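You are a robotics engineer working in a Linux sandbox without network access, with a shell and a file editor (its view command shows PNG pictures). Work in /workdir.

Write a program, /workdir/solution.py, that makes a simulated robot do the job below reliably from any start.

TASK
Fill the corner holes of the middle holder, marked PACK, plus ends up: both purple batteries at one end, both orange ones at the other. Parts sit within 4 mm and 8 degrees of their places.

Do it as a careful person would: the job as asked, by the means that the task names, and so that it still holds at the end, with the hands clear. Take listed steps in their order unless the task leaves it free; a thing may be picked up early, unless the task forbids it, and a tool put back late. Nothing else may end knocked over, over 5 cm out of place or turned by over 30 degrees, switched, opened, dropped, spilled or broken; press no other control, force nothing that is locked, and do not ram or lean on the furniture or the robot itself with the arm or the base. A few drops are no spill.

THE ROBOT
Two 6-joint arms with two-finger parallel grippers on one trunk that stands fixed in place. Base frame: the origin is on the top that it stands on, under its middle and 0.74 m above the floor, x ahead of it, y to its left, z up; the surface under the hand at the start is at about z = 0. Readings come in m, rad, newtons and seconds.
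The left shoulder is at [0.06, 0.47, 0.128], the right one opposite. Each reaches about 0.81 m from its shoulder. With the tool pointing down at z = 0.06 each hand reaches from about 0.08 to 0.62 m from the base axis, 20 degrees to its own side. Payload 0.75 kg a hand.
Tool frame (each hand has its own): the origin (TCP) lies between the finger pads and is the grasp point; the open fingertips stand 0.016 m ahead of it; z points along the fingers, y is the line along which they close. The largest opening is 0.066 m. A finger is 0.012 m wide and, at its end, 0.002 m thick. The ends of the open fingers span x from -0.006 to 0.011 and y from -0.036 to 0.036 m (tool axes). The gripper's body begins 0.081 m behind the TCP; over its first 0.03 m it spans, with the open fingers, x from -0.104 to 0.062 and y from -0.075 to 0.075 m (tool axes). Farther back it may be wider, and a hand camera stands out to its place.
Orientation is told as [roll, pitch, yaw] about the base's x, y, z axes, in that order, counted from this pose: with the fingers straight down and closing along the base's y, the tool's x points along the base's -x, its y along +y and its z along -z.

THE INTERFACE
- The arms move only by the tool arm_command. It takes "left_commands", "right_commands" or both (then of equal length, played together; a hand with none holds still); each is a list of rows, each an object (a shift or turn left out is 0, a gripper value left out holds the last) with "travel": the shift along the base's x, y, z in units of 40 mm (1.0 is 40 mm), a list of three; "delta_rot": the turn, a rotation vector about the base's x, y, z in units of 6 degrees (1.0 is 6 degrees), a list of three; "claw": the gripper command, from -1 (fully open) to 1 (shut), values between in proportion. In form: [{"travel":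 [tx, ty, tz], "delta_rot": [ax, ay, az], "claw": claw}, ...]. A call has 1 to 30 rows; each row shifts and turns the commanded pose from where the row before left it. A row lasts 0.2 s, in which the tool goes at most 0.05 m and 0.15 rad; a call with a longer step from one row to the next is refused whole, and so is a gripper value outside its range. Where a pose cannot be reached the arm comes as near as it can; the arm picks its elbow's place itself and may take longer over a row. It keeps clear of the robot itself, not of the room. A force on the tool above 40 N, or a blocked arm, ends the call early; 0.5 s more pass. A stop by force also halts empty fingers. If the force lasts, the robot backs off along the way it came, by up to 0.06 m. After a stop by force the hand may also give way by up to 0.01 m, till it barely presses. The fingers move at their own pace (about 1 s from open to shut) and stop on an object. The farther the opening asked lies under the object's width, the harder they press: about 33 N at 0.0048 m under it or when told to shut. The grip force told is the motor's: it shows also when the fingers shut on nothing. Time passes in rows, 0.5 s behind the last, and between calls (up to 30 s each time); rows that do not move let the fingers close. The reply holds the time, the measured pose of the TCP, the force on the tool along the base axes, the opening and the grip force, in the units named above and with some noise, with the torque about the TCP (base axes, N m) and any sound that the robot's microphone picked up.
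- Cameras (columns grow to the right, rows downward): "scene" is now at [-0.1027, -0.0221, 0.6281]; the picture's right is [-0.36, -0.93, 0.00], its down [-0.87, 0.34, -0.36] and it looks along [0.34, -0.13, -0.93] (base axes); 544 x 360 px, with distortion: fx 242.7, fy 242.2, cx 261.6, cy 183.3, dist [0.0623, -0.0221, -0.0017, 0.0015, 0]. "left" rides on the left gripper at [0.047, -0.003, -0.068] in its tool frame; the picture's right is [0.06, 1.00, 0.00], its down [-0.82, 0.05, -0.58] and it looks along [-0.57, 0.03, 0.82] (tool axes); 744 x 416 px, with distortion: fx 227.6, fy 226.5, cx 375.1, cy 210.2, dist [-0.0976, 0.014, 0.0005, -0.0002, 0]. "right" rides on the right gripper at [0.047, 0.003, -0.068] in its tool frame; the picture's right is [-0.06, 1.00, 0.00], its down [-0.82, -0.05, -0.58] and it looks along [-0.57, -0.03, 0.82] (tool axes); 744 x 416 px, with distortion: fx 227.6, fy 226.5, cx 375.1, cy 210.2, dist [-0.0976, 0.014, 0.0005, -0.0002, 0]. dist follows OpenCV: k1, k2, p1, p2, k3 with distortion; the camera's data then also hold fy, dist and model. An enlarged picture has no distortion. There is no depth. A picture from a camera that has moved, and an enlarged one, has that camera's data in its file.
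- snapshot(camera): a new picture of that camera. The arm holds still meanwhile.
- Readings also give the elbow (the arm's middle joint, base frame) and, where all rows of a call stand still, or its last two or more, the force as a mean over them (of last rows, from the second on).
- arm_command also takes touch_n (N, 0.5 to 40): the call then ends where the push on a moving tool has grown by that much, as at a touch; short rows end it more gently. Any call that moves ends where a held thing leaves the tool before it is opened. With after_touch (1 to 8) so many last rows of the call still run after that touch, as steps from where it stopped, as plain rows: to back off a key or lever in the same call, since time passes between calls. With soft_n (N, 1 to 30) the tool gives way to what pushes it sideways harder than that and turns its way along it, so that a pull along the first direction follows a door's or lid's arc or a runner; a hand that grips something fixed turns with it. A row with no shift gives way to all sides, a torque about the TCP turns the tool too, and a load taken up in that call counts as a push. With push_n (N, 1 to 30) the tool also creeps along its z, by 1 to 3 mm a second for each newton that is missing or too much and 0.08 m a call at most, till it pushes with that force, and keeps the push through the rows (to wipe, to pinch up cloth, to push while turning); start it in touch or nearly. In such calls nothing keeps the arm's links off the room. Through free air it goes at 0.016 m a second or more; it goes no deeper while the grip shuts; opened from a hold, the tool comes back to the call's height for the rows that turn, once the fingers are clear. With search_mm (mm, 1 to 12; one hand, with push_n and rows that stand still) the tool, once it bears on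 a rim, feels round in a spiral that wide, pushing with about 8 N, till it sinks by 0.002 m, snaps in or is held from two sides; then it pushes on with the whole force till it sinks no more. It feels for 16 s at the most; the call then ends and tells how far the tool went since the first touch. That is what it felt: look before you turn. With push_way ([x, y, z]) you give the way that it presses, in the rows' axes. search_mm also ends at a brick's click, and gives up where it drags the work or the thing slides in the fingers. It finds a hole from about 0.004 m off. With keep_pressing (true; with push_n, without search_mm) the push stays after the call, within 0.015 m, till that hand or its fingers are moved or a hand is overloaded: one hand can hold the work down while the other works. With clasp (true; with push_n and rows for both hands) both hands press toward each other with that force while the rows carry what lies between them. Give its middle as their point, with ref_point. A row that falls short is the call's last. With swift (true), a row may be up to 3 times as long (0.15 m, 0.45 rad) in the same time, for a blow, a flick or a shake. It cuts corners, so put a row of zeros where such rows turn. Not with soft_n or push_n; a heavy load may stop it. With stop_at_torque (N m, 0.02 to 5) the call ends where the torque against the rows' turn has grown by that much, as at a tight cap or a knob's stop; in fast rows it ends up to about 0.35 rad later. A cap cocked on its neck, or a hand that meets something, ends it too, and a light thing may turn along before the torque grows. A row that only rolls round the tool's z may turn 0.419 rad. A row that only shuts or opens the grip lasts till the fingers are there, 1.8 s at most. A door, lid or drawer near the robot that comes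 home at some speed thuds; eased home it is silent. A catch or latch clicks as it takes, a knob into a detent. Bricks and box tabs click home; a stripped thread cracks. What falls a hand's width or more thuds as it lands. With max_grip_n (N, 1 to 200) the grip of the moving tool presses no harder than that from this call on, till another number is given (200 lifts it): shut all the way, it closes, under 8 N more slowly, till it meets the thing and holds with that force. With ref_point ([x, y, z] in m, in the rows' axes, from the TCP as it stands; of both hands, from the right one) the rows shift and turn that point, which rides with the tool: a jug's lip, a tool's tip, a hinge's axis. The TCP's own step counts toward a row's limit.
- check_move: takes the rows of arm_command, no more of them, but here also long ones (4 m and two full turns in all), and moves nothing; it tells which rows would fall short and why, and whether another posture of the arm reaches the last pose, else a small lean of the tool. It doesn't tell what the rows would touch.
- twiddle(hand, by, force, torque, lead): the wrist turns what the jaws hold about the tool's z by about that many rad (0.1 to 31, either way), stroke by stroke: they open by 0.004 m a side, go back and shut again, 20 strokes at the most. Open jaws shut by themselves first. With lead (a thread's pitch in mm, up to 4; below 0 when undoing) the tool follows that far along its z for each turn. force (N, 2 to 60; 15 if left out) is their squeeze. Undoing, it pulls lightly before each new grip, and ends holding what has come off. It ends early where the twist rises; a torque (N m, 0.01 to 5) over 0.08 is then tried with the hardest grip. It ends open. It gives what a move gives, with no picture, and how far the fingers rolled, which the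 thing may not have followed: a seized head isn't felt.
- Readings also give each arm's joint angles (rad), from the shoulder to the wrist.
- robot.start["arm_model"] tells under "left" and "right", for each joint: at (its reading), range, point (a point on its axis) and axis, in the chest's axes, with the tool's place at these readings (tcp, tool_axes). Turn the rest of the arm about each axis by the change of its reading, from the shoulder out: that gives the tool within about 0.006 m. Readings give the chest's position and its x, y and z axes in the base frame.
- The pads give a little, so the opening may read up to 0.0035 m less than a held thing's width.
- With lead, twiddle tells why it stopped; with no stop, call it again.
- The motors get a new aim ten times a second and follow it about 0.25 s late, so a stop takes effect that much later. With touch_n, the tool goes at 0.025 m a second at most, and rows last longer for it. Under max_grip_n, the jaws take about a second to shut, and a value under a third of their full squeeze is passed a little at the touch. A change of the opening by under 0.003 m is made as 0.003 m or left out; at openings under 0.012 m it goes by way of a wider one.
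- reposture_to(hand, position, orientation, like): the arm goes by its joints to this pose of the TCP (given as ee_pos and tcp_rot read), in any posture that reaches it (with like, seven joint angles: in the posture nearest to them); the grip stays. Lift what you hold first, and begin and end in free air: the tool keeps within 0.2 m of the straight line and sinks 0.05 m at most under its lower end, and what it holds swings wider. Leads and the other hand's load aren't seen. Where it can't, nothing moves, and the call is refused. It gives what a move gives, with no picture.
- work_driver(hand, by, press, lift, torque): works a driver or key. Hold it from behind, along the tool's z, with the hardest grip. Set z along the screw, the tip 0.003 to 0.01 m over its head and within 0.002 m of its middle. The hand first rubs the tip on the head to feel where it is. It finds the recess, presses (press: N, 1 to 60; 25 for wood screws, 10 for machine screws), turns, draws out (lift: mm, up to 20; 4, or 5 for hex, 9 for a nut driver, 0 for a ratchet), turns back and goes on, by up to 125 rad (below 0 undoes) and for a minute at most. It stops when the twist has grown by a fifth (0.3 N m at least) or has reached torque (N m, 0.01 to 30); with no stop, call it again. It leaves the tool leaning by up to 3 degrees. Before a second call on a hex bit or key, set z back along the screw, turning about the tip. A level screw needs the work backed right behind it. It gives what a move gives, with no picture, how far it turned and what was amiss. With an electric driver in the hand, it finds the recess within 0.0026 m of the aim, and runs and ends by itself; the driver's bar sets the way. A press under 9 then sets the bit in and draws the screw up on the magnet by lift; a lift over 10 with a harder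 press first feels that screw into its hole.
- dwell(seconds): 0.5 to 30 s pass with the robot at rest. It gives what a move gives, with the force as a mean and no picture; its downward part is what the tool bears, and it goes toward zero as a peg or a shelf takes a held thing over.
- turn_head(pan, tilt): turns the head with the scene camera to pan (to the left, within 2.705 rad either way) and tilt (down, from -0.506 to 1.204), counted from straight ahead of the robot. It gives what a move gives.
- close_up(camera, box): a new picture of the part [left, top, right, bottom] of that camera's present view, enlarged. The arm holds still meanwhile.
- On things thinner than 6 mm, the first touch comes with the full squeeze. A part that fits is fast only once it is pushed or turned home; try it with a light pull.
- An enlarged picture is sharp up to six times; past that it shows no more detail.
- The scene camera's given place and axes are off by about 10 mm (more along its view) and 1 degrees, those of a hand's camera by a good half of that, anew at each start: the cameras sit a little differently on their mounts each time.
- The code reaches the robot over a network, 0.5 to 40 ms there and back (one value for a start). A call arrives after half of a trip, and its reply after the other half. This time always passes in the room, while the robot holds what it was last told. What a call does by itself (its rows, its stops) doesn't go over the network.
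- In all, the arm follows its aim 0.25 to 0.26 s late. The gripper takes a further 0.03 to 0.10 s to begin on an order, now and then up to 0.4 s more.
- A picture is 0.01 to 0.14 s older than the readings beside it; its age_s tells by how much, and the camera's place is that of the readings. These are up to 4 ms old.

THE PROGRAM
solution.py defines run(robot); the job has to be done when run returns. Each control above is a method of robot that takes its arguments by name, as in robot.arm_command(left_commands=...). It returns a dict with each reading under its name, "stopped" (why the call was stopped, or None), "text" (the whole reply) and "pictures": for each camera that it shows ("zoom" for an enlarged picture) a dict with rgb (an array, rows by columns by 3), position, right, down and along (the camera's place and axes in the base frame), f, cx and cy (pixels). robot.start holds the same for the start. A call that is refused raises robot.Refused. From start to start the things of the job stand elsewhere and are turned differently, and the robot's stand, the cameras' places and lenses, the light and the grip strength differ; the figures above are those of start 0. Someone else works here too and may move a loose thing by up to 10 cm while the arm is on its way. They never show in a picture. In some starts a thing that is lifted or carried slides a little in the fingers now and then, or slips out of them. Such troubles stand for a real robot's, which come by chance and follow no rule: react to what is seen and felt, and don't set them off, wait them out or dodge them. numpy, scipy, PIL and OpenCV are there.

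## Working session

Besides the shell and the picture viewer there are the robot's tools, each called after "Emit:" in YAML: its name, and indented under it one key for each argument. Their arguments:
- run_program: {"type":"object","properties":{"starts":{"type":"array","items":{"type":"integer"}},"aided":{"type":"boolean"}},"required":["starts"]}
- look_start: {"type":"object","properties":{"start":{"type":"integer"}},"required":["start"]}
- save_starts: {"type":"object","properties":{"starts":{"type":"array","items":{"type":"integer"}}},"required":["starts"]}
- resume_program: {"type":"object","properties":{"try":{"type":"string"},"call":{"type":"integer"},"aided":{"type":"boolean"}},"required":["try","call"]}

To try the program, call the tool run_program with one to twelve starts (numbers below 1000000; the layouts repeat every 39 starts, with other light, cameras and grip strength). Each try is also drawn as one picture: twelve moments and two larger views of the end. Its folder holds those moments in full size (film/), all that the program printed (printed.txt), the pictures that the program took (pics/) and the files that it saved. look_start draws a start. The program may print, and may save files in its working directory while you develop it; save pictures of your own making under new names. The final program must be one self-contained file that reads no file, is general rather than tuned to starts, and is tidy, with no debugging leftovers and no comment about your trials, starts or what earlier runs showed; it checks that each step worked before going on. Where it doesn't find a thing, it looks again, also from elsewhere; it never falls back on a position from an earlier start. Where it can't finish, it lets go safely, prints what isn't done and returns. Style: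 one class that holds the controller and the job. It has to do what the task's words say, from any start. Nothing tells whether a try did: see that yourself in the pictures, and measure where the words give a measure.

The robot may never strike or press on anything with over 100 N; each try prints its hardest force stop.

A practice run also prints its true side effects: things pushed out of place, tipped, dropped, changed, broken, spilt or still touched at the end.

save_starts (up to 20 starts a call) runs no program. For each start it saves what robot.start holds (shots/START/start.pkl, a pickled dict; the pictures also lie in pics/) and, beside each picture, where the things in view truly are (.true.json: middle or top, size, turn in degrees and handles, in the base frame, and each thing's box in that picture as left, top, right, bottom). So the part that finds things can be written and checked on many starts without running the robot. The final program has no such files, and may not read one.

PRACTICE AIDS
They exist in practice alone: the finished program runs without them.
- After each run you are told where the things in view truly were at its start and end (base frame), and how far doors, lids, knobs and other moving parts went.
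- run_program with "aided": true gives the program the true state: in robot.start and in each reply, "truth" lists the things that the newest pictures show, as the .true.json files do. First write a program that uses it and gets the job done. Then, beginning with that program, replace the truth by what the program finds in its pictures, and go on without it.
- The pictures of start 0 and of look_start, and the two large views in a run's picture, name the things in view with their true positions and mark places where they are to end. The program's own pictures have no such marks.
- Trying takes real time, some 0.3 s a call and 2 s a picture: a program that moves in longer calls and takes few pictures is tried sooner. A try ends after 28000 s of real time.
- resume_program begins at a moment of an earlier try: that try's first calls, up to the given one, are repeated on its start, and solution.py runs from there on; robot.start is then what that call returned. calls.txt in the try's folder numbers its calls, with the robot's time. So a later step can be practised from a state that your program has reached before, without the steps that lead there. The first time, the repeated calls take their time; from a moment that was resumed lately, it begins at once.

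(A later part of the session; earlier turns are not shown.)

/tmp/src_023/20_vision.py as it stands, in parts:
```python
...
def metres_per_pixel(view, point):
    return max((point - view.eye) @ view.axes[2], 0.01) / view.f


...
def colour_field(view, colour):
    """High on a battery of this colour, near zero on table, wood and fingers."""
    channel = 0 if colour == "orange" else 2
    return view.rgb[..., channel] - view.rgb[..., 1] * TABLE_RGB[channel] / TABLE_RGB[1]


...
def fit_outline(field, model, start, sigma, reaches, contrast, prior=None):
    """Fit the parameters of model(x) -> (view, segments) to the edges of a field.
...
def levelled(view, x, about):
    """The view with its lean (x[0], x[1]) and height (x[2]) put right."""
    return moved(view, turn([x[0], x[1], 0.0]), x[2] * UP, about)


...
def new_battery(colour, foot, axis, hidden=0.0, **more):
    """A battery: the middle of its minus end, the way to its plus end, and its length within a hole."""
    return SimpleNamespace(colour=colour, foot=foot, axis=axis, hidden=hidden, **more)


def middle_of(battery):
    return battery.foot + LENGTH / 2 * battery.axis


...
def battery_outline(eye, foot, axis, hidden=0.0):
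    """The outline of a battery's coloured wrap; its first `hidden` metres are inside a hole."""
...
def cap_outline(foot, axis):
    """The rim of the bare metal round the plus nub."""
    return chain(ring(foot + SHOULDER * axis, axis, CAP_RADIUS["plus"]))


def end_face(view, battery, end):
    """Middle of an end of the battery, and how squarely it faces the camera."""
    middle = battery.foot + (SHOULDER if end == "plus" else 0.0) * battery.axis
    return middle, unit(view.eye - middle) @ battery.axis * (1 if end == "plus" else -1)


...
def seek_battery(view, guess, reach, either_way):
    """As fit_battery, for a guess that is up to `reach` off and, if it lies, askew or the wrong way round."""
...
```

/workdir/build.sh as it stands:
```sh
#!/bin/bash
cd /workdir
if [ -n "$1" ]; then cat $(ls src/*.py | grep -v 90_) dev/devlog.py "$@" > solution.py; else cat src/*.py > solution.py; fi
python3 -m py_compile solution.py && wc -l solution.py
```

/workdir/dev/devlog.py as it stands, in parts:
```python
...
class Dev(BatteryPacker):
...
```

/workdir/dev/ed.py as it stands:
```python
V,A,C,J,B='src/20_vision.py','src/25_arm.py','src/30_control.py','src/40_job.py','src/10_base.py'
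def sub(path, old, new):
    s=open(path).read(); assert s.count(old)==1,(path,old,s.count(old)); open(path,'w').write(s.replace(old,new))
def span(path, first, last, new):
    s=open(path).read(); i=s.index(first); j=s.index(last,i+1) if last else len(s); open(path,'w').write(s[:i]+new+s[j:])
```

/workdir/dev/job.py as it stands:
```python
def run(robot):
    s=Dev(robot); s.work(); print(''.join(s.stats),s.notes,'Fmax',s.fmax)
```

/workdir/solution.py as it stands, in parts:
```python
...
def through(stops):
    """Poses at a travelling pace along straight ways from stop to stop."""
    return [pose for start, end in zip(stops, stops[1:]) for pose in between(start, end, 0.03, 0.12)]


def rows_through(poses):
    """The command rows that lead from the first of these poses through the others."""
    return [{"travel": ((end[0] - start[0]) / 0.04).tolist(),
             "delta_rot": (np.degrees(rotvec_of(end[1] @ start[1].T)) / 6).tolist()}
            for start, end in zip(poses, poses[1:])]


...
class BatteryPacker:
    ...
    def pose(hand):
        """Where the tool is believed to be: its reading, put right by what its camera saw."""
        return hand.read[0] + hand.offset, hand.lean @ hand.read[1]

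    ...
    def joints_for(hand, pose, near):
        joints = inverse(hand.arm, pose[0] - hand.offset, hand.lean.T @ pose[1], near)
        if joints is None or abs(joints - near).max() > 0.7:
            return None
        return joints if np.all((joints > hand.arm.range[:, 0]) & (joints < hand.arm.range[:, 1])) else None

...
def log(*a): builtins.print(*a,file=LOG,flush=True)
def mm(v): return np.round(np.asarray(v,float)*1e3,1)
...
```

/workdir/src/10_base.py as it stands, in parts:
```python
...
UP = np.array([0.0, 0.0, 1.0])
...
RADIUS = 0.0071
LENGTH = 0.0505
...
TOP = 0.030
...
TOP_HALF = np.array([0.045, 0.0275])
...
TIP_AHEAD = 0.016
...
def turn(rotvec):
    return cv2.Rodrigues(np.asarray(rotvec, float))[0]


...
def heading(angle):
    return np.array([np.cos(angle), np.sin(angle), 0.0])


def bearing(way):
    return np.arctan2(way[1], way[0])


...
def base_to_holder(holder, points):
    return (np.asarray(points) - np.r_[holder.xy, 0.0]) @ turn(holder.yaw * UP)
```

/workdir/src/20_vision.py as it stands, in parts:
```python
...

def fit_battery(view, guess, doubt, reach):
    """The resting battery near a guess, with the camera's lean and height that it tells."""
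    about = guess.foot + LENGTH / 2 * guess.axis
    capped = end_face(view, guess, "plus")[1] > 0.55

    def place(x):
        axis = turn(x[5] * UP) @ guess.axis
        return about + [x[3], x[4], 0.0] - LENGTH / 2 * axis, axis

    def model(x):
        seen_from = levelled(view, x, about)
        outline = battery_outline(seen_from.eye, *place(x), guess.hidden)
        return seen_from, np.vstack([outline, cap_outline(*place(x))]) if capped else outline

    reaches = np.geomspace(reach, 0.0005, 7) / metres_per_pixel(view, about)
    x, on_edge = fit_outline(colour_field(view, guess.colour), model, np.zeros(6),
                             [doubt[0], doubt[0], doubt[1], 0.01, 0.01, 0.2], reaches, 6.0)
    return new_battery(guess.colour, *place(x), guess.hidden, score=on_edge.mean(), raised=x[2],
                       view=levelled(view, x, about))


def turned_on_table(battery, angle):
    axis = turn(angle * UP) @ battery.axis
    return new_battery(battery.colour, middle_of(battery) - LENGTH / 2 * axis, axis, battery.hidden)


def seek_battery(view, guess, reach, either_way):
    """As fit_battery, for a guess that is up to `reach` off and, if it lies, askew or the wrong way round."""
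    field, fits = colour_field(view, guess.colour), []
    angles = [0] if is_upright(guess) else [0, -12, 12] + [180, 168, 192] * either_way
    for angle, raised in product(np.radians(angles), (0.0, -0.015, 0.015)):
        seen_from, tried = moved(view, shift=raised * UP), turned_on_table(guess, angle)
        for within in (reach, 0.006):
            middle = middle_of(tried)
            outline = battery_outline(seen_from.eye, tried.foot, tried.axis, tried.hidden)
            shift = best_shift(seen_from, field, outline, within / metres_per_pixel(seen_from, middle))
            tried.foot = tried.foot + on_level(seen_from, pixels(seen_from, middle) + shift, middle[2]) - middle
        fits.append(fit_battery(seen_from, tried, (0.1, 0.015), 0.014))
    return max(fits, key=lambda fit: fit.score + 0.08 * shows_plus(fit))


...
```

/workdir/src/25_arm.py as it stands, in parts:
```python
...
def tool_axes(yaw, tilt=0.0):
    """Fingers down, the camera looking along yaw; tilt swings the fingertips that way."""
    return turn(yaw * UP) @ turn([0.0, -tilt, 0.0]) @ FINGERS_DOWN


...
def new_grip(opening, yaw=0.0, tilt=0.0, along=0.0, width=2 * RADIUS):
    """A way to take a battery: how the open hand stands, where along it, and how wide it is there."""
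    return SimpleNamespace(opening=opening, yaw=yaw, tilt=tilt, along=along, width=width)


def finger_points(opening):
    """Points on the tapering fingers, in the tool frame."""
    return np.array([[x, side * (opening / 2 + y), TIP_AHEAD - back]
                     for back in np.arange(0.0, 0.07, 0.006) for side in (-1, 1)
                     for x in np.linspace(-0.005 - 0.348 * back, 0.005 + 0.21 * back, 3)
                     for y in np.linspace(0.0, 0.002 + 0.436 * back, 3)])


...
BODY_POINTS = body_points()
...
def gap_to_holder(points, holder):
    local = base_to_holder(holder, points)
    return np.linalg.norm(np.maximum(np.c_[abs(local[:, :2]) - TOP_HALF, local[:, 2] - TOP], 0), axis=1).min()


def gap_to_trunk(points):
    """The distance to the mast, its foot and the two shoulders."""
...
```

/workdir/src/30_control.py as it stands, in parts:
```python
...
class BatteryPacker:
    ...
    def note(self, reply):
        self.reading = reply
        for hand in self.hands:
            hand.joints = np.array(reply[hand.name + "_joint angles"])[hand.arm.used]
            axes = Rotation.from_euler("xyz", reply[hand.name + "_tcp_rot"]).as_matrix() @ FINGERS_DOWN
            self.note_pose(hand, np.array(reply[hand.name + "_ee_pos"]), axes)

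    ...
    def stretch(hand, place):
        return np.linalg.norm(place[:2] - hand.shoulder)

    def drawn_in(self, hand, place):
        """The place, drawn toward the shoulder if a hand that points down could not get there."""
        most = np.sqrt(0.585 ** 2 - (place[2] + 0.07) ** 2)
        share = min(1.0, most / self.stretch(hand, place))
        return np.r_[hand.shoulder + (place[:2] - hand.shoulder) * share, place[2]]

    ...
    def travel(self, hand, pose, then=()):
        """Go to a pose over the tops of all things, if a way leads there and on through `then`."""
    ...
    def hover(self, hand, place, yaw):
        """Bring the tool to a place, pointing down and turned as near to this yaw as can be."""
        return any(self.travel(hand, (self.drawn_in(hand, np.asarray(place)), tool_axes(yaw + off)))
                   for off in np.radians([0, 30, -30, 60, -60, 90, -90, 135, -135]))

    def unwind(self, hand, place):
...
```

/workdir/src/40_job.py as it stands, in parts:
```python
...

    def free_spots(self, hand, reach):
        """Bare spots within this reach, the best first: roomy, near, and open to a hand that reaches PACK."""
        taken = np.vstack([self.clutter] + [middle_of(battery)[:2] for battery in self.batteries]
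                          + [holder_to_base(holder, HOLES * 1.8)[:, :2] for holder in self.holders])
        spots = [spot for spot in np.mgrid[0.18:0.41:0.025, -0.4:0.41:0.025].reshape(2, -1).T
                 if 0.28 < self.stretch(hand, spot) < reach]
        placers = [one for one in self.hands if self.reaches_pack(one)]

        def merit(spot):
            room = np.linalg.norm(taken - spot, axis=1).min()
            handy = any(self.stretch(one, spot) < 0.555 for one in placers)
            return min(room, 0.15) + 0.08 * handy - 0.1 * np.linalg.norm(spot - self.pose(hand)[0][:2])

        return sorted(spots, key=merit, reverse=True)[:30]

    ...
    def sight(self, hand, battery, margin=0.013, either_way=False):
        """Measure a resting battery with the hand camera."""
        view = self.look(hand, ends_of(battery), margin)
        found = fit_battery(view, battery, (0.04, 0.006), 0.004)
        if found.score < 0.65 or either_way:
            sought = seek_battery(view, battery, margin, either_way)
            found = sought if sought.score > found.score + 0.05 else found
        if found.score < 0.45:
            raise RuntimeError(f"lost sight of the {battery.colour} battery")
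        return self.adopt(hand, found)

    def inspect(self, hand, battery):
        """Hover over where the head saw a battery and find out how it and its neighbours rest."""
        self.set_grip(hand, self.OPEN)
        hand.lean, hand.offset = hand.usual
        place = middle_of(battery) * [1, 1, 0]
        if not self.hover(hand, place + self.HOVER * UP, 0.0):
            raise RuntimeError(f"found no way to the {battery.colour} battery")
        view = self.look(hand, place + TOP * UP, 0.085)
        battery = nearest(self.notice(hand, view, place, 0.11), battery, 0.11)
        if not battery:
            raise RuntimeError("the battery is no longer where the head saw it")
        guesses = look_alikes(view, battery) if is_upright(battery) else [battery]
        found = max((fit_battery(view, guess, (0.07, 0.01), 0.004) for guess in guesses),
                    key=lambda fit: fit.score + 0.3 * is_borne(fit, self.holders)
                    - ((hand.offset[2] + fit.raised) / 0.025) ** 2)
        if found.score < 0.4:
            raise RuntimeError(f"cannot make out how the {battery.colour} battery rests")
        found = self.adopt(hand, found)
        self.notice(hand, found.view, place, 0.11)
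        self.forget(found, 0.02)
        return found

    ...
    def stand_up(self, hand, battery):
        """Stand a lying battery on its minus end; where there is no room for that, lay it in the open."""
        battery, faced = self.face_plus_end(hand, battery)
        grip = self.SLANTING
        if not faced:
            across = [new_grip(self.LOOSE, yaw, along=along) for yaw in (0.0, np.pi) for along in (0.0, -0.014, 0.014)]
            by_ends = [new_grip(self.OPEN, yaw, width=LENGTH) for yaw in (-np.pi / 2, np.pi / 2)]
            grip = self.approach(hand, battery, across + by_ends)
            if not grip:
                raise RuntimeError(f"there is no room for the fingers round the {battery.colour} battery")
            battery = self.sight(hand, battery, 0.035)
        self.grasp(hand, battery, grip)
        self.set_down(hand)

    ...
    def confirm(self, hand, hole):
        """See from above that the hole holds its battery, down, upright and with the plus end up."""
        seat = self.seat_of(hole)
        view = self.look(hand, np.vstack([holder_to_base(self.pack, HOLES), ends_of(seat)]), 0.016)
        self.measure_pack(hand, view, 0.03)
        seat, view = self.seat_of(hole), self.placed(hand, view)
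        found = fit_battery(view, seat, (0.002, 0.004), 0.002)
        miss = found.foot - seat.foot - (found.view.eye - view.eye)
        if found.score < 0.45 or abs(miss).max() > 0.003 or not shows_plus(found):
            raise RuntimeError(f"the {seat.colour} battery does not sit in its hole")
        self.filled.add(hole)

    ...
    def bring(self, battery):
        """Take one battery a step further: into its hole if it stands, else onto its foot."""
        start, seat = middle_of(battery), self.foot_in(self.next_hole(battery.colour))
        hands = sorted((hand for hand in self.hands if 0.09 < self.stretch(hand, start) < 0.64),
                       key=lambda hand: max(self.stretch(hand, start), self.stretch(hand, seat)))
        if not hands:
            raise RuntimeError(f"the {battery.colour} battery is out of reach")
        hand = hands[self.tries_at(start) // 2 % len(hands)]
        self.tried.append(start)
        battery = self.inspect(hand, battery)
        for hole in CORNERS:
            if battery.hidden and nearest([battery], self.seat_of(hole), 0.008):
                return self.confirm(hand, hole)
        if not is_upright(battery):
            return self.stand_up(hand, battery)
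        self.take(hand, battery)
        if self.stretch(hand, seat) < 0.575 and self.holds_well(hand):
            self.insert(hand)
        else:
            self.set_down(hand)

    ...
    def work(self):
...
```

View /tmp/m.png

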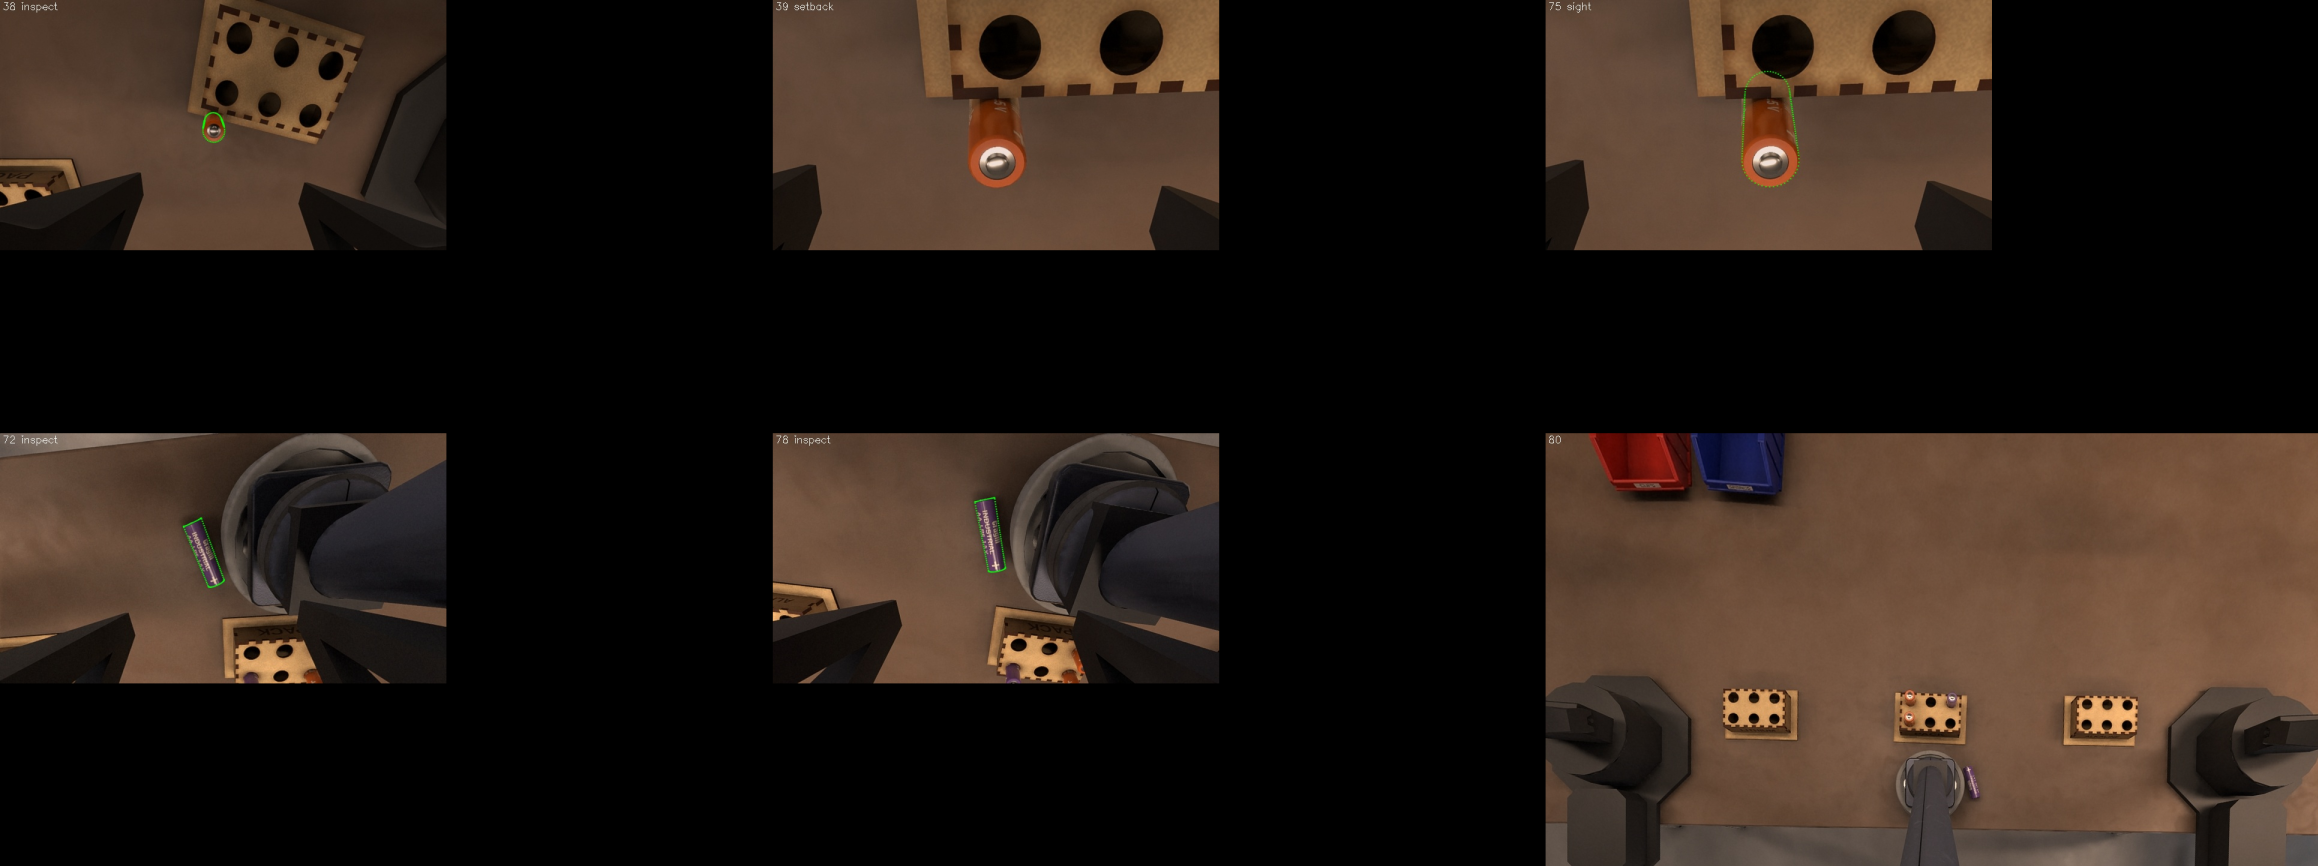

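View /workdir/runs/027_start11/film.png

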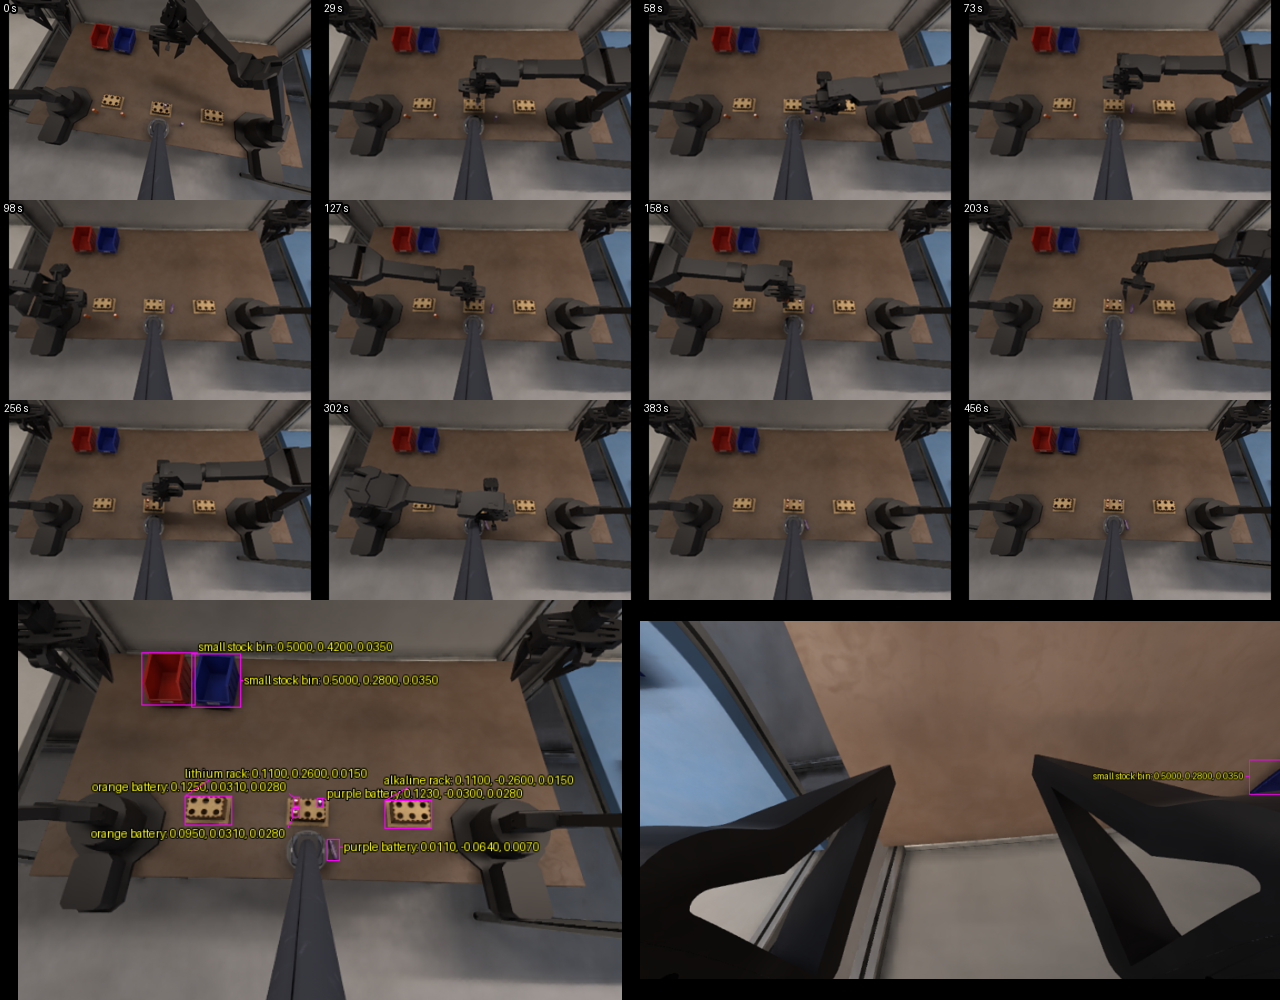

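```bash
cd /workdir && cat > /tmp/e5.py <<'EOF'
exec(open('dev/ed.py').read())
span(V,"def fit_battery(","def turned_on_table",'''def behind_holders(eye, points, holders):
    """Which points the holders hide from an eye above them."""
    crossing = eye + (points - eye) * (eye[2] - TOP) / np.maximum(eye[2] - points[:, 2:], 1e-3)
    over = [np.all(abs(base_to_holder(holder, crossing)[:, :2]) < TOP_HALF + 0.002, axis=1) for holder in holders]
    return np.any(over, axis=0) & (points[:, 2] < TOP - 0.002)


def fit_battery(view, guess, doubt, reach, holders):
    """The resting battery near a guess, with the camera's lean and height that it tells."""
    about = middle_of(guess)
    capped = end_face(view, guess, "plus")[1] > 0.55

    def place(x):
        axis = turn(x[5] * UP) @ guess.axis
        return about + [x[3], x[4], 0.0] - LENGTH / 2 * axis, axis

    def outline(x):
        segments = battery_outline(levelled(view, x, about).eye, *place(x), guess.hidden)
        return np.vstack([segments, cap_outline(*place(x))]) if capped else segments

    shown = ~behind_holders(view.eye, outline(np.zeros(6))[:, 0], holders)
    shown |= shown.mean() < 0.5
    reaches = np.geomspace(reach, 0.0005, 7) / metres_per_pixel(view, about)
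    x, on_edge = fit_outline(colour_field(view, guess.colour), lambda x: (levelled(view, x, about), outline(x)[shown]),
                             np.zeros(6), [doubt[0], doubt[0], doubt[1], 0.01, 0.01, 0.2], reaches, 6.0)
    return new_battery(guess.colour, *place(x), guess.hidden, score=on_edge.mean() - 0.2 * (1 - shown.mean()),
                       raised=x[2], view=levelled(view, x, about))


''')
sub(V,"def seek_battery(view, guess, reach, either_way):","def seek_battery(view, guess, reach, holders, either_way):")
sub(V,"fit_battery(seen_from, tried, (0.1, 0.015), 0.014)","fit_battery(seen_from, tried, (0.1, 0.015), 0.014, holders)")
sub(J,"fit_battery(view, battery, (0.04, 0.006), 0.004)","fit_battery(view, battery, (0.04, 0.006), 0.004, self.holders)")
sub(J,"seek_battery(view, battery, margin, either_way)","seek_battery(view, battery, margin, self.holders, either_way)")
sub(J,"fit_battery(view, guess, (0.07, 0.01), 0.004) for","fit_battery(view, guess, (0.07, 0.01), 0.004, self.holders) for")
sub(J,"fit_battery(view, seat, (0.002, 0.004), 0.002)","fit_battery(view, seat, (0.002, 0.004), 0.002, self.holders)")
# mast
sub(J,'''        if not self.hover(hand, place + self.HOVER * UP, 0.0):
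''','''        clear_of_mast = place * max(1.0, 0.1 / np.linalg.norm(place))
        if not self.hover(hand, clear_of_mast + self.HOVER * UP, 0.0):
''')
sub(C,'''        return any(self.travel(hand, (self.drawn_in(hand, np.asarray(place)), tool_axes(yaw + off)))
                   for off in np.radians([0, 30, -30, 60, -60, 90, -90, 135, -135]))
''','''        place = self.drawn_in(hand, np.asarray(place))
        turns = (tool_axes(yaw + off) for off in np.radians([0, 30, -30, 60, -60, 90, -90, 135, -135]))
        return any(gap_to_trunk(place + BODY_POINTS @ axes.T) > 0.02 and self.travel(hand, (place, axes))
                   for axes in turns)
''')
sub(J,'''        hands = sorted((hand for hand in self.hands if 0.09 < self.stretch(hand, start) < 0.64),
''','''        hands = sorted((hand for hand in self.hands if self.may_fetch(hand, start)),
''')
sub(J,'''    def free_spots(''','''    def may_fetch(self, hand, place):
        """Whether a place is within a hand's reach, and not round the far side of the mast."""
        return 0.09 < self.stretch(hand, place) < 0.64 and (place[0] > 0.08 or place[1] * hand.side > 0)

    def free_spots(''')
sub(J,'''            by_ends = [new_grip(self.OPEN, yaw, width=LENGTH) for yaw in (-np.pi / 2, np.pi / 2)]
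''','''            by_ends = [new_grip(self.OPEN, yaw, tilt, width=LENGTH)
                       for yaw in np.radians([-90, 90]) for tilt in np.radians([0, 30])]
''')
EOF
python3 /tmp/e5.py && ./build.sh dev/job.py && awk 'length>120{print FILENAME": "FNR": "length}' src/*.py; grep -n "turn_head" runs/027_start11/calls.txt | sed -n 6,9p;  grep -n "turn_head" runs/027_start25/calls.txt | sed -n 3,5p; grep "== t" runs/027_start11/log.txt | cut -c1-60 | sed -n 6,9p
```

```text
1695 solution.py
240:240 235.9 s turn_head
271:271 263.6 s turn_head
284:284 278.6 s turn_head
297:297 292.0 s turn_head
94:94 85.7 s turn_head
140:140 123.0 s turn_head
157:157 139.1 s turn_head
== t 236 survey #63 [([120.5, 3.0], 90), ([126.5, 255.0], 90
== t 264 survey #71 [([120.5, 3.0], 90), ([126.5, 255.0], 90
== t 279 survey #74 [([120.5, 3.0], 90), ([126.5, 255.0], 90
== t 292 survey #77 [([120.5, 3.0], 90), ([126.5, 255.0], 90
```

Emit:
resume_program:
  try: "027_start11"
  call: 271
  aided: true

```text
start 11: the program crashed; ended at 264 s after 0 calls; force stops 0; side effects: none; picture: runs/028_start11/film.png
truly, at the start (base frame, m): purple battery middle [0.111, -0.018, 0.056], turned -70.0 degrees; purple battery middle [0.042, -0.108, 0.025], turned 95.0 degrees; orange battery middle [0.046, 0.185, 0.025], turned -136.0 degrees; orange battery middle [0.042, 0.324, 0.025], turned -1.0 degrees; pack holder middle [0.11, 0.0, 0.015], turned -90.0 degrees; lithium rack middle [0.11, 0.26, 0.015], turned -90.0 degrees; small stock bin middle [0.5, 0.42, 0.035], turned -88.0 degrees; alkaline rack middle [0.11, -0.26, 0.015], turned -90.0 degrees; small stock bin middle [0.5, 0.28, 0.035], turned -93.0 degrees
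truly, at the end (base frame, m): purple battery middle [0.011, -0.064, 0.007], turned 107.0 degrees; purple battery middle [0.123, -0.03, 0.028], turned 98.0 degrees; orange battery middle [0.095, 0.031, 0.028], turned -139.0 degrees; orange battery middle [0.125, 0.031, 0.028], turned 55.0 degrees; small stock bin middle [0.5, 0.42, 0.035], turned -88.0 degrees; small stock bin middle [0.5, 0.28, 0.035], turned -93.0 degrees; alkaline rack middle [0.11, -0.26, 0.015], turned -90.0 degrees; lithium rack middle [0.11, 0.26, 0.015], turned -90.0 degrees
Traceback (most recent call last):
  File "solution.py", line 1695, in run
    s=Dev(robot); s.work(); print(''.join(s.stats),s.notes,'Fmax',s.fmax)
  File "solution.py", line 1619, in __init__
    super().__init__(robot); s.n=0; s.depth=0; s.stats=[]; s.last=None; s.notes={}
    ~~~~~~~~~~~~~~~~^^^^^^^
  File "solution.py", line 743, in __init__
    self.hands = [self.new_hand(name) for name in ("left", "right")]
                  ~~~~~~~~~~~~~^^^^^^
  File "solution.py", line 755, in new_hand
    picture = self.lenses[name]
              ~~~~~~~~~~~^^^^^^
KeyError: 'left'
```

```bash
cd /workdir && cat > dev/resume.py <<'EOF'
# dev harness: begin in the middle of an earlier try (START = its start number)
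class Wrap:
    def __init__(s,robot,n): s.r=robot; s.start=pickle.load(open(f'/workdir/shots/{n}/start.pkl','rb')); s.Refused=robot.Refused
    def __getattr__(s,k): return getattr(s.r,k)
def run(robot):
    s=Dev(Wrap(robot,START)); s.ROUNDS=8; s.note(robot.start)
    for h in s.hands: h.aim=h.joints
    s.work(); print(''.join(s.stats),s.notes,'Fmax',s.fmax)
EOF
echo "START=11" > /tmp/st.py; ./build.sh dev/resume.py /tmp/st.py
```

```text
1702 solution.py
```

Emit:
resume_program:
  try: "027_start11"
  call: 271
  aided: true

```text
start 11: the program ran to its end; ended at 388 s after 119 calls; force stops 0; side effects: none; picture: runs/029_start11/film.png
truly, at the start (base frame, m): purple battery middle [0.111, -0.018, 0.056], turned -70.0 degrees; purple battery middle [0.042, -0.108, 0.025], turned 95.0 degrees; orange battery middle [0.046, 0.185, 0.025], turned -136.0 degrees; orange battery middle [0.042, 0.324, 0.025], turned -1.0 degrees; pack holder middle [0.11, 0.0, 0.015], turned -90.0 degrees; lithium rack middle [0.11, 0.26, 0.015], turned -90.0 degrees; small stock bin middle [0.5, 0.42, 0.035], turned -88.0 degrees; alkaline rack middle [0.11, -0.26, 0.015], turned -90.0 degrees; small stock bin middle [0.5, 0.28, 0.035], turned -93.0 degrees
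truly, at the end (base frame, m): purple battery middle [0.011, -0.064, 0.007], turned 107.0 degrees; purple battery middle [0.123, -0.03, 0.028], turned 98.0 degrees; orange battery middle [0.095, 0.031, 0.028], turned -139.0 degrees; orange battery middle [0.125, 0.031, 0.028], turned 55.0 degrees; small stock bin middle [0.5, 0.42, 0.035], turned -88.0 degrees; small stock bin middle [0.5, 0.28, 0.035], turned -93.0 degrees; alkaline rack middle [0.11, -0.26, 0.015], turned -90.0 degrees; lithium rack middle [0.11, 0.26, 0.015], turned -90.0 degrees
Not done: PACK still lacks 1 purple.
!!!!! {'there is no room for the fingers round the purple battery': 5} Fmax 9
```

```bash
cd /workdir && cat runs/029_start11/log.txt | cut -c1-250 | head -24; cat > /tmp/t3.py <<'EOF'
exec(open('/workdir/dev/off.py').read())
b=new_battery('purple',np.array([.018,-.068,RADIUS])-LENGTH/2*heading(np.radians(17)),heading(np.radians(17)))
pack=SimpleNamespace(xy=np.array([.111,-.002]),yaw=np.pi/2)
for yaw in (-90,90):
  for tilt in (0,20,30,40):
    t=np.radians(tilt); axes=tool_axes(bearing(-b.axis)+np.radians(yaw),t)
    tips=middle_of(b)+(0.005*np.sin(t)-RADIUS+0.002)*UP; place=tips-TIP_AHEAD*axes[:,2]
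    out=[]
    for rise in (0,.015,.03):
        p=place+rise*UP
        out.append([gap_to_trunk(p+BODY_POINTS@axes.T),gap_to_trunk(p+finger_points(.068)@axes.T),gap_to_holder(p+finger_points(.068)@axes.T,pack)])
    print(yaw,tilt,(np.array(out)*1e3).round().tolist())
EOF
python3 /tmp/t3.py
```

```text
== t 282 survey #0 [([126.5, 255.0], 90), ([117.5, -249.0], 90), ([120.5, 3.0], 90)] ['pL [ 24.3 -58.2   7.1] 0.95', 'pSh [133.1 -27.3  28.2] 0.70', 'oSh [136.8  31.9  28.2] 0.82', 'oSh [107.4  32.2  28.2] 0.85'] 140 set()
inspect right pSh [133.1 -27.3  28.2] 0.70
  found #1 pSh [134.3 -34.7  28.2] 0.95 lean [ 1.1 -0.9  0. ] dz 2.0 ['pL [ 24.3 -58.2   7.1] 0.95', 'oSh [105.2  26.2  28.2] 0.87', 'oSh [135.3  26.7  28.2] 0.83']
  confirm #2 {0}
== t 295 survey #3 [([120.5, 3.0], 90), ([126.5, 255.0], 90), ([117.5, -249.0], 90)] ['pL [ 24.3 -58.2   7.1] 0.95', 'oSh [136.6  31.1  28.2] 0.87', 'oSh [107.4  31.9  28.2] 0.83'] 138 {0}
inspect left oSh [136.6  31.1  28.2] 0.87
  found #4 oSh [123.6  32.2  28.3] 0.86 lean [-0.9  3.2 -0. ] dz -2.9 ['pL [ 24.3 -58.2   7.1] 0.95', 'oSh [93.3 34.4 28.2] 0.96']
  confirm #5 {0, 4}
== t 309 survey #6 [([120.5, 3.0], 90), ([126.5, 255.0], 90), ([117.5, -249.0], 90)] ['pL [ 24.3 -58.3   7.1] 0.95', 'oSh [107.   32.1  28.2] 0.84'] 139 {0, 4}
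inspect left oSh [107.   32.1  28.2] 0.84
  found #7 oSh [98.1 33.1 28.2] 0.88 lean [-0.3  0.4  0. ] dz -3.1 ['pL [ 24.3 -58.3   7.1] 0.95']
  confirm #8 {0, 4, 5}
== t 323 survey #9 [([120.5, 3.0], 90), ([126.5, 255.0], 90), ([117.5, -249.0], 90)] ['pL [ 24.3 -58.3   7.1] 0.94'] 138 {0, 4, 5}
inspect right pL [ 24.3 -58.3   7.1] 0.94
  found #10 pL [ 16.5 -73.2   7.1] 0.88 lean [-0.9  2.6 -0. ] dz -2.1 []
  grip None
  grip None
  grip None
SETBACK there is no room for the fingers round the purple battery #11 ['attempt', 'one_round', 'bring', 'stand_up']
== t 336 survey #12 [([120.5, 3.0], 90), ([126.5, 255.0], 90), ([117.5, -249.0], 90)] ['pL [ 24.4 -58.2   7.1] 0.95'] 140 {0, 4, 5}
inspect right pL [ 24.4 -58.2   7.1] 0.95
  found #13 pL [ 17.3 -73.    7.1] 0.83 lean [-0.7  2.2 -0. ] dz -2.5 ['pSh [125.7 -38.4  28.2] 0.35']
  grip None
  grip None
-90 0 [[-25.0, 12.0, 19.0], [-26.0, 16.0, 25.0], [-24.0, 19.0, 31.0]]
-90 20 [[-17.0, 20.0, 21.0], [-16.0, 20.0, 26.0], [-14.0, 22.0, 32.0]]
-90 30 [[6.0, 20.0, 21.0], [8.0, 20.0, 27.0], [9.0, 23.0, 32.0]]
-90 40 [[31.0, 20.0, 23.0], [32.0, 20.0, 28.0], [34.0, 24.0, 32.0]]
90 0 [[-16.0, 15.0, 19.0], [-16.0, 18.0, 25.0], [-15.0, 21.0, 31.0]]
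90 20 [[-26.0, 6.0, 21.0], [-22.0, 9.0, 26.0], [-19.0, 8.0, 32.0]]
90 30 [[-30.0, 2.0, 21.0], [-30.0, 3.0, 27.0], [-29.0, 1.0, 32.0]]
90 40 [[-27.0, 0.0, 22.0], [-24.0, -0.0, 27.0], [-24.0, -3.0, 31.0]]
```

```bash
cd /workdir && sed -i 's/for tilt in np.radians(\[0, 30\])\]/for tilt in np.radians([0, 40])]/' src/40_job.py && ./build.sh dev/resume.py /tmp/st.py
```

```text
1702 solution.py
```

Emit:
resume_program:
  try: "027_start11"
  call: 271
  aided: true

```text
start 11: the program ran to its end; ended at 387 s after 119 calls; force stops 0; side effects: none; picture: runs/030_start11/film.png
truly, at the start (base frame, m): purple battery middle [0.111, -0.018, 0.056], turned -70.0 degrees; purple battery middle [0.042, -0.108, 0.025], turned 95.0 degrees; orange battery middle [0.046, 0.185, 0.025], turned -136.0 degrees; orange battery middle [0.042, 0.324, 0.025], turned -1.0 degrees; pack holder middle [0.11, 0.0, 0.015], turned -90.0 degrees; lithium rack middle [0.11, 0.26, 0.015], turned -90.0 degrees; small stock bin middle [0.5, 0.42, 0.035], turned -88.0 degrees; alkaline rack middle [0.11, -0.26, 0.015], turned -90.0 degrees; small stock bin middle [0.5, 0.28, 0.035], turned -93.0 degrees
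truly, at the end (base frame, m): purple battery middle [0.011, -0.064, 0.007], turned 107.0 degrees; purple battery middle [0.123, -0.03, 0.028], turned 98.0 degrees; orange battery middle [0.095, 0.031, 0.028], turned -139.0 degrees; orange battery middle [0.125, 0.031, 0.028], turned 55.0 degrees; small stock bin middle [0.5, 0.42, 0.035], turned -88.0 degrees; small stock bin middle [0.5, 0.28, 0.035], turned -93.0 degrees; alkaline rack middle [0.11, -0.26, 0.015], turned -90.0 degrees; lithium rack middle [0.11, 0.26, 0.015], turned -90.0 degrees
Not done: PACK still lacks 1 purple.
!!!!! {'there is no room for the fingers round the purple battery': 5} Fmax 8
```

```bash
cd /workdir && cat > /tmp/st.py <<'EOF'
START=11
_ip=Dev.is_passable
def ip(s,h,stops):
    st=[s.pose(h)]+stops; poses=through(st); j=h.joints; why=''
    for k,p in enumerate(poses):
        j2=s.joints_for(h,p,j)
        if j2 is None: why=f'ik {k}/{len(poses)} {np.degrees(j).round()}'; break
        j=j2
        if j[4]<.3: why=f'bend {k}/{len(poses)} {np.degrees(j).round()}'; break
    gaps=[gap_to_trunk(p+BODY_POINTS@a.T) for p,a in st[:1]+poses]
    r=_ip(s,h,stops)
    if not r: log('    NOT',why,np.degrees(j).round(),mm([gaps[0],min(gaps),gaps[-1]]),'' if why else s.robot.check_move(**{h.name+'_commands':rows_through(st)})['text'][:300])
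    return r
Dev.is_passable=ip
EOF
./build.sh dev/resume.py /tmp/st.py; sed -i 's/s.ROUNDS=8/s.ROUNDS=4/' solution.py
```

```text
1715 solution.py
```

Emit:
resume_program:
  try: "027_start11"
  call: 271
  aided: true

```text
start 11: the program ran to its end; ended at 332 s after 67 calls; force stops 0; side effects: none; picture: runs/031_start11/film.png
truly, at the start (base frame, m): purple battery middle [0.111, -0.018, 0.056], turned -70.0 degrees; purple battery middle [0.042, -0.108, 0.025], turned 95.0 degrees; orange battery middle [0.046, 0.185, 0.025], turned -136.0 degrees; orange battery middle [0.042, 0.324, 0.025], turned -1.0 degrees; pack holder middle [0.11, 0.0, 0.015], turned -90.0 degrees; lithium rack middle [0.11, 0.26, 0.015], turned -90.0 degrees; small stock bin middle [0.5, 0.42, 0.035], turned -88.0 degrees; alkaline rack middle [0.11, -0.26, 0.015], turned -90.0 degrees; small stock bin middle [0.5, 0.28, 0.035], turned -93.0 degrees
truly, at the end (base frame, m): purple battery middle [0.011, -0.064, 0.007], turned 107.0 degrees; purple battery middle [0.123, -0.03, 0.028], turned 98.0 degrees; orange battery middle [0.095, 0.031, 0.028], turned -139.0 degrees; orange battery middle [0.125, 0.031, 0.028], turned 55.0 degrees; small stock bin middle [0.5, 0.42, 0.035], turned -88.0 degrees; small stock bin middle [0.5, 0.28, 0.035], turned -93.0 degrees; alkaline rack middle [0.11, -0.26, 0.015], turned -90.0 degrees; lithium rack middle [0.11, 0.26, 0.015], turned -90.0 degrees
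Not done: PACK still lacks 1 purple.
! {'there is no room for the fingers round the purple battery': 1} Fmax 8
```

```bash
cd /workdir && tail -22 runs/031_start11/log.txt | cut -c1-420
```

```text
== t 282 survey #0 [([126.5, 255.0], 90), ([117.5, -249.0], 90), ([120.5, 3.0], 90)] ['pL [ 24.3 -58.2   7.1] 0.95', 'pSh [133.2 -27.3  28.2] 0.71', 'oSh [136.6  31.8  28.2] 0.83', 'oSh [106.7  32.2  28.2] 0.83'] 140 set()
inspect right pSh [133.2 -27.3  28.2] 0.71
  found #1 pSh [135.4 -34.6  28.2] 0.96 lean [ 1.1 -1.4 -0. ] dz 2.8 ['pL [ 24.3 -58.2   7.1] 0.95', 'oSh [106.   26.8  28.2] 0.85', 'oSh [136.5  27.1  28.2] 0.82']
  confirm #2 {0}
== t 295 survey #3 [([120.5, 3.0], 90), ([126.5, 255.0], 90), ([117.5, -249.0], 90)] ['pL [ 24.4 -58.2   7.1] 0.95', 'oSh [136.4  31.   28.2] 0.88', 'oSh [107.1  32.7  28.2] 0.84'] 138 {0}
inspect left oSh [136.4  31.   28.2] 0.88
  found #4 oSh [120.4  31.6  28.2] 0.91 lean [-1.5  5.5 -0. ] dz -4.9 ['pL [ 24.4 -58.2   7.1] 0.95', 'oSh [90.2 33.8 28.2] 0.89']
  confirm #5 {0, 4}
== t 308 survey #6 [([120.5, 3.0], 90), ([126.5, 255.0], 90), ([117.5, -249.0], 90)] ['pL [ 24.2 -58.3   7.1] 0.95', 'oSh [107.5  32.   28.2] 0.86'] 139 {0, 4}
inspect left oSh [107.5  32.   28.2] 0.86
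  found #7 oSh [89.9 34.4 28.2] 0.87 lean [ 0.5  5.9 -0. ] dz -4.9 ['pL [ 24.2 -58.3   7.1] 0.95']
  confirm #8 {0, 4, 5}
== t 321 survey #9 [([120.5, 3.0], 90), ([126.5, 255.0], 90), ([117.5, -249.0], 90)] ['pL [ 24.4 -58.3   7.1] 0.94'] 138 {0, 4, 5}
inspect right pL [ 24.4 -58.3   7.1] 0.94
  found #10 pL [ 17.3 -72.7   7.1] 0.85 lean [-0.7  2.2 -0. ] dz -2.5 []
  grip None
  grip None
    NOT bend 16/22 [ 93.  -7. 133.  20.  17. -27.] [ 93.  -7. 133.  20.  17. -27.] [33.2 21.2 36. ] 
    NOT bend 19/24 [ 91.  -6. 134.  35.  16. -49.] [ 91.  -6. 134.  35.  16. -49.] [33.2 33.2 36. ] 
    NOT bend 31/36 [ 91.  -6. 134.  35.  16. -49.] [ 91.  -6. 134.  35.  16. -49.] [33.2 33.2 36. ] 
  grip None
SETBACK there is no room for the fingers round the purple battery #11 ['attempt', 'one_round', 'bring', 'stand_up']
```

```bash
cd /workdir && sed -i 's/for tilt in np.radians(\[0, 40\])\]/for tilt in np.radians([0, 25, 34])]/' src/40_job.py && ./build.sh dev/resume.py /tmp/st.py
```

```text
1715 solution.py
```

Emit:
resume_program:
  try: "027_start11"
  call: 271
  aided: true

```text
start 11: the program ran to its end; ended at 383 s after 119 calls; force stops 0; side effects: none; picture: runs/032_start11/film.png
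truly, at the start (base frame, m): purple battery middle [0.111, -0.018, 0.056], turned -70.0 degrees; purple battery middle [0.042, -0.108, 0.025], turned 95.0 degrees; orange battery middle [0.046, 0.185, 0.025], turned -136.0 degrees; orange battery middle [0.042, 0.324, 0.025], turned -1.0 degrees; pack holder middle [0.11, 0.0, 0.015], turned -90.0 degrees; lithium rack middle [0.11, 0.26, 0.015], turned -90.0 degrees; small stock bin middle [0.5, 0.42, 0.035], turned -88.0 degrees; alkaline rack middle [0.11, -0.26, 0.015], turned -90.0 degrees; small stock bin middle [0.5, 0.28, 0.035], turned -93.0 degrees
truly, at the end (base frame, m): purple battery middle [0.011, -0.064, 0.007], turned 107.0 degrees; purple battery middle [0.123, -0.03, 0.028], turned 98.0 degrees; orange battery middle [0.095, 0.031, 0.028], turned -139.0 degrees; orange battery middle [0.125, 0.031, 0.028], turned 55.0 degrees; small stock bin middle [0.5, 0.42, 0.035], turned -88.0 degrees; small stock bin middle [0.5, 0.28, 0.035], turned -93.0 degrees; alkaline rack middle [0.11, -0.26, 0.015], turned -90.0 degrees; lithium rack middle [0.11, 0.26, 0.015], turned -90.0 degrees
Not done: PACK still lacks 1 purple.
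!!!!! {'there is no room for the fingers round the purple battery': 5} Fmax 8
```

```bash
cd /workdir && sed -n 13,50p runs/032_start11/log.txt | cut -c1-320
```

```text
== t 322 survey #9 [([120.5, 3.0], 90), ([126.5, 255.0], 90), ([117.5, -249.0], 90)] ['pL [ 24.3 -58.2   7.1] 0.94'] 138 {0, 4, 5}
inspect right pL [ 24.3 -58.2   7.1] 0.94
  found #10 pL [ 18.5 -72.5   7.1] 0.85 lean [-0.6  1.7 -0. ] dz -2.6 []
  grip None
  grip None
    NOT bend 20/22 [ 92.   3. 133.  36.  13. -50.] [ 92.   3. 133.  36.  13. -50.] [33.7 21.  21.4] 
    NOT bend 22/24 [ 92.   3. 133.  36.  13. -50.] [ 92.   3. 133.  36.  13. -50.] [33.7 21.4 21.4] 
    NOT bend 34/36 [ 92.   3. 133.  36.  13. -50.] [ 92.   3. 133.  36.  13. -50.] [33.7 21.4 21.4] 
  grip None
SETBACK there is no room for the fingers round the purple battery #11 ['attempt', 'one_round', 'bring', 'stand_up']
== t 334 survey #12 [([120.5, 3.0], 90), ([126.5, 255.0], 90), ([117.5, -249.0], 90)] ['pL [ 24.4 -58.2   7.1] 0.95'] 140 {0, 4, 5}
inspect right pL [ 24.4 -58.2   7.1] 0.95
  found #13 pL [ 16.8 -73.    7.1] 0.81 lean [-0.8  2.5  0. ] dz -2.2 ['pSh [124.2 -38.4  28.2] 0.36']
  grip None
  grip None
    NOT bend 19/22 [ 93.  -1. 132.  23.  16. -37.] [ 93.  -1. 132.  23.  16. -37.] [35.3 21.  21.2] 
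    NOT bend 21/24 [ 93.  -1. 132.  23.  16. -37.] [ 93.  -1. 132.  23.  16. -37.] [35.3 21.2 21.2] 
    NOT bend 34/37 [ 93.  -1. 132.  23.  16. -37.] [ 93.  -1. 132.  23.  16. -37.] [35.3 21.2 21.2] 
  grip None
SETBACK there is no room for the fingers round the purple battery #14 ['attempt', 'one_round', 'bring', 'stand_up']
== t 347 survey #15 [([120.5, 3.0], 90), ([126.5, 255.0], 90), ([117.5, -249.0], 90)] ['pL [ 24.3 -58.3   7.1] 0.94'] 139 {0, 4, 5}
inspect right pL [ 24.3 -58.3   7.1] 0.94
  found #16 pL [ 17.2 -72.9   7.1] 0.89 lean [-0.8  2.3  0. ] dz -2.8 []
  grip None
  grip None
    NOT bend 19/22 [ 92.  -1. 132.  24.  17. -37.] [ 92.  -1. 132.  24.  17. -37.] [35.6 21.3 21.3] 
    NOT bend 21/24 [ 92.  -1. 132.  24.  17. -37.] [ 92.  -1. 132.  24.  17. -37.] [35.6 21.3 21.3] 
    NOT bend 34/37 [ 92.  -1. 132.  24.  17. -37.] [ 92.  -1. 132.  24.  17. -37.] [35.6 21.3 21.3] 
  grip None
SETBACK there is no room for the fingers round the purple battery #17 ['attempt', 'one_round', 'bring', 'stand_up']
== t 359 survey #18 [([120.5, 3.0], 90), ([126.5, 255.0], 90), ([117.5, -249.0], 90)] ['pL [ 24.3 -58.2   7.1] 0.94'] 138 {0, 4, 5}
inspect right pL [ 24.3 -58.2   7.1] 0.94
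  found #19 pL [ 16.9 -73.    7.1] 0.88 lean [-0.8  2.4 -0. ] dz -2.4 []
  grip None
  grip None
    NOT bend 19/22 [ 93.  -1. 132.  24.  17. -37.] [ 93.  -1. 132.  24.  17. -37.] [34.7 20.7 21.4] 
    NOT bend 21/24 [ 93.  -1. 132.  24.  17. -37.] [ 93.  -1. 132.  24.  17. -37.] [34.7 21.4 21.4] 
    NOT bend 34/37 [ 93.  -1. 132.  24.  17. -37.] [ 93.  -1. 132.  24.  17. -37.] [34.7 21.4 21.4] 
```

```bash
cd /workdir && sed -i 's/for tilt in np.radians(\[0, 25, 34\])\]/for tilt in np.radians([0, 15, 28])]/' src/40_job.py && ./build.sh dev/resume.py /tmp/st.py
```

```text
1715 solution.py
```

Emit:
resume_program:
  try: "027_start11"
  call: 271
  aided: true

```text
start 11: the program ran to its end; ended at 387 s after 119 calls; force stops 0; side effects: none; picture: runs/033_start11/film.png
truly, at the start (base frame, m): purple battery middle [0.111, -0.018, 0.056], turned -70.0 degrees; purple battery middle [0.042, -0.108, 0.025], turned 95.0 degrees; orange battery middle [0.046, 0.185, 0.025], turned -136.0 degrees; orange battery middle [0.042, 0.324, 0.025], turned -1.0 degrees; pack holder middle [0.11, 0.0, 0.015], turned -90.0 degrees; lithium rack middle [0.11, 0.26, 0.015], turned -90.0 degrees; small stock bin middle [0.5, 0.42, 0.035], turned -88.0 degrees; alkaline rack middle [0.11, -0.26, 0.015], turned -90.0 degrees; small stock bin middle [0.5, 0.28, 0.035], turned -93.0 degrees
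truly, at the end (base frame, m): purple battery middle [0.011, -0.064, 0.007], turned 107.0 degrees; purple battery middle [0.123, -0.03, 0.028], turned 98.0 degrees; orange battery middle [0.095, 0.031, 0.028], turned -139.0 degrees; orange battery middle [0.125, 0.031, 0.028], turned 55.0 degrees; small stock bin middle [0.5, 0.42, 0.035], turned -88.0 degrees; small stock bin middle [0.5, 0.28, 0.035], turned -93.0 degrees; alkaline rack middle [0.11, -0.26, 0.015], turned -90.0 degrees; lithium rack middle [0.11, 0.26, 0.015], turned -90.0 degrees
Not done: PACK still lacks 1 purple.
!!!!! {'there is no room for the fingers round the purple battery': 5} Fmax 8
```

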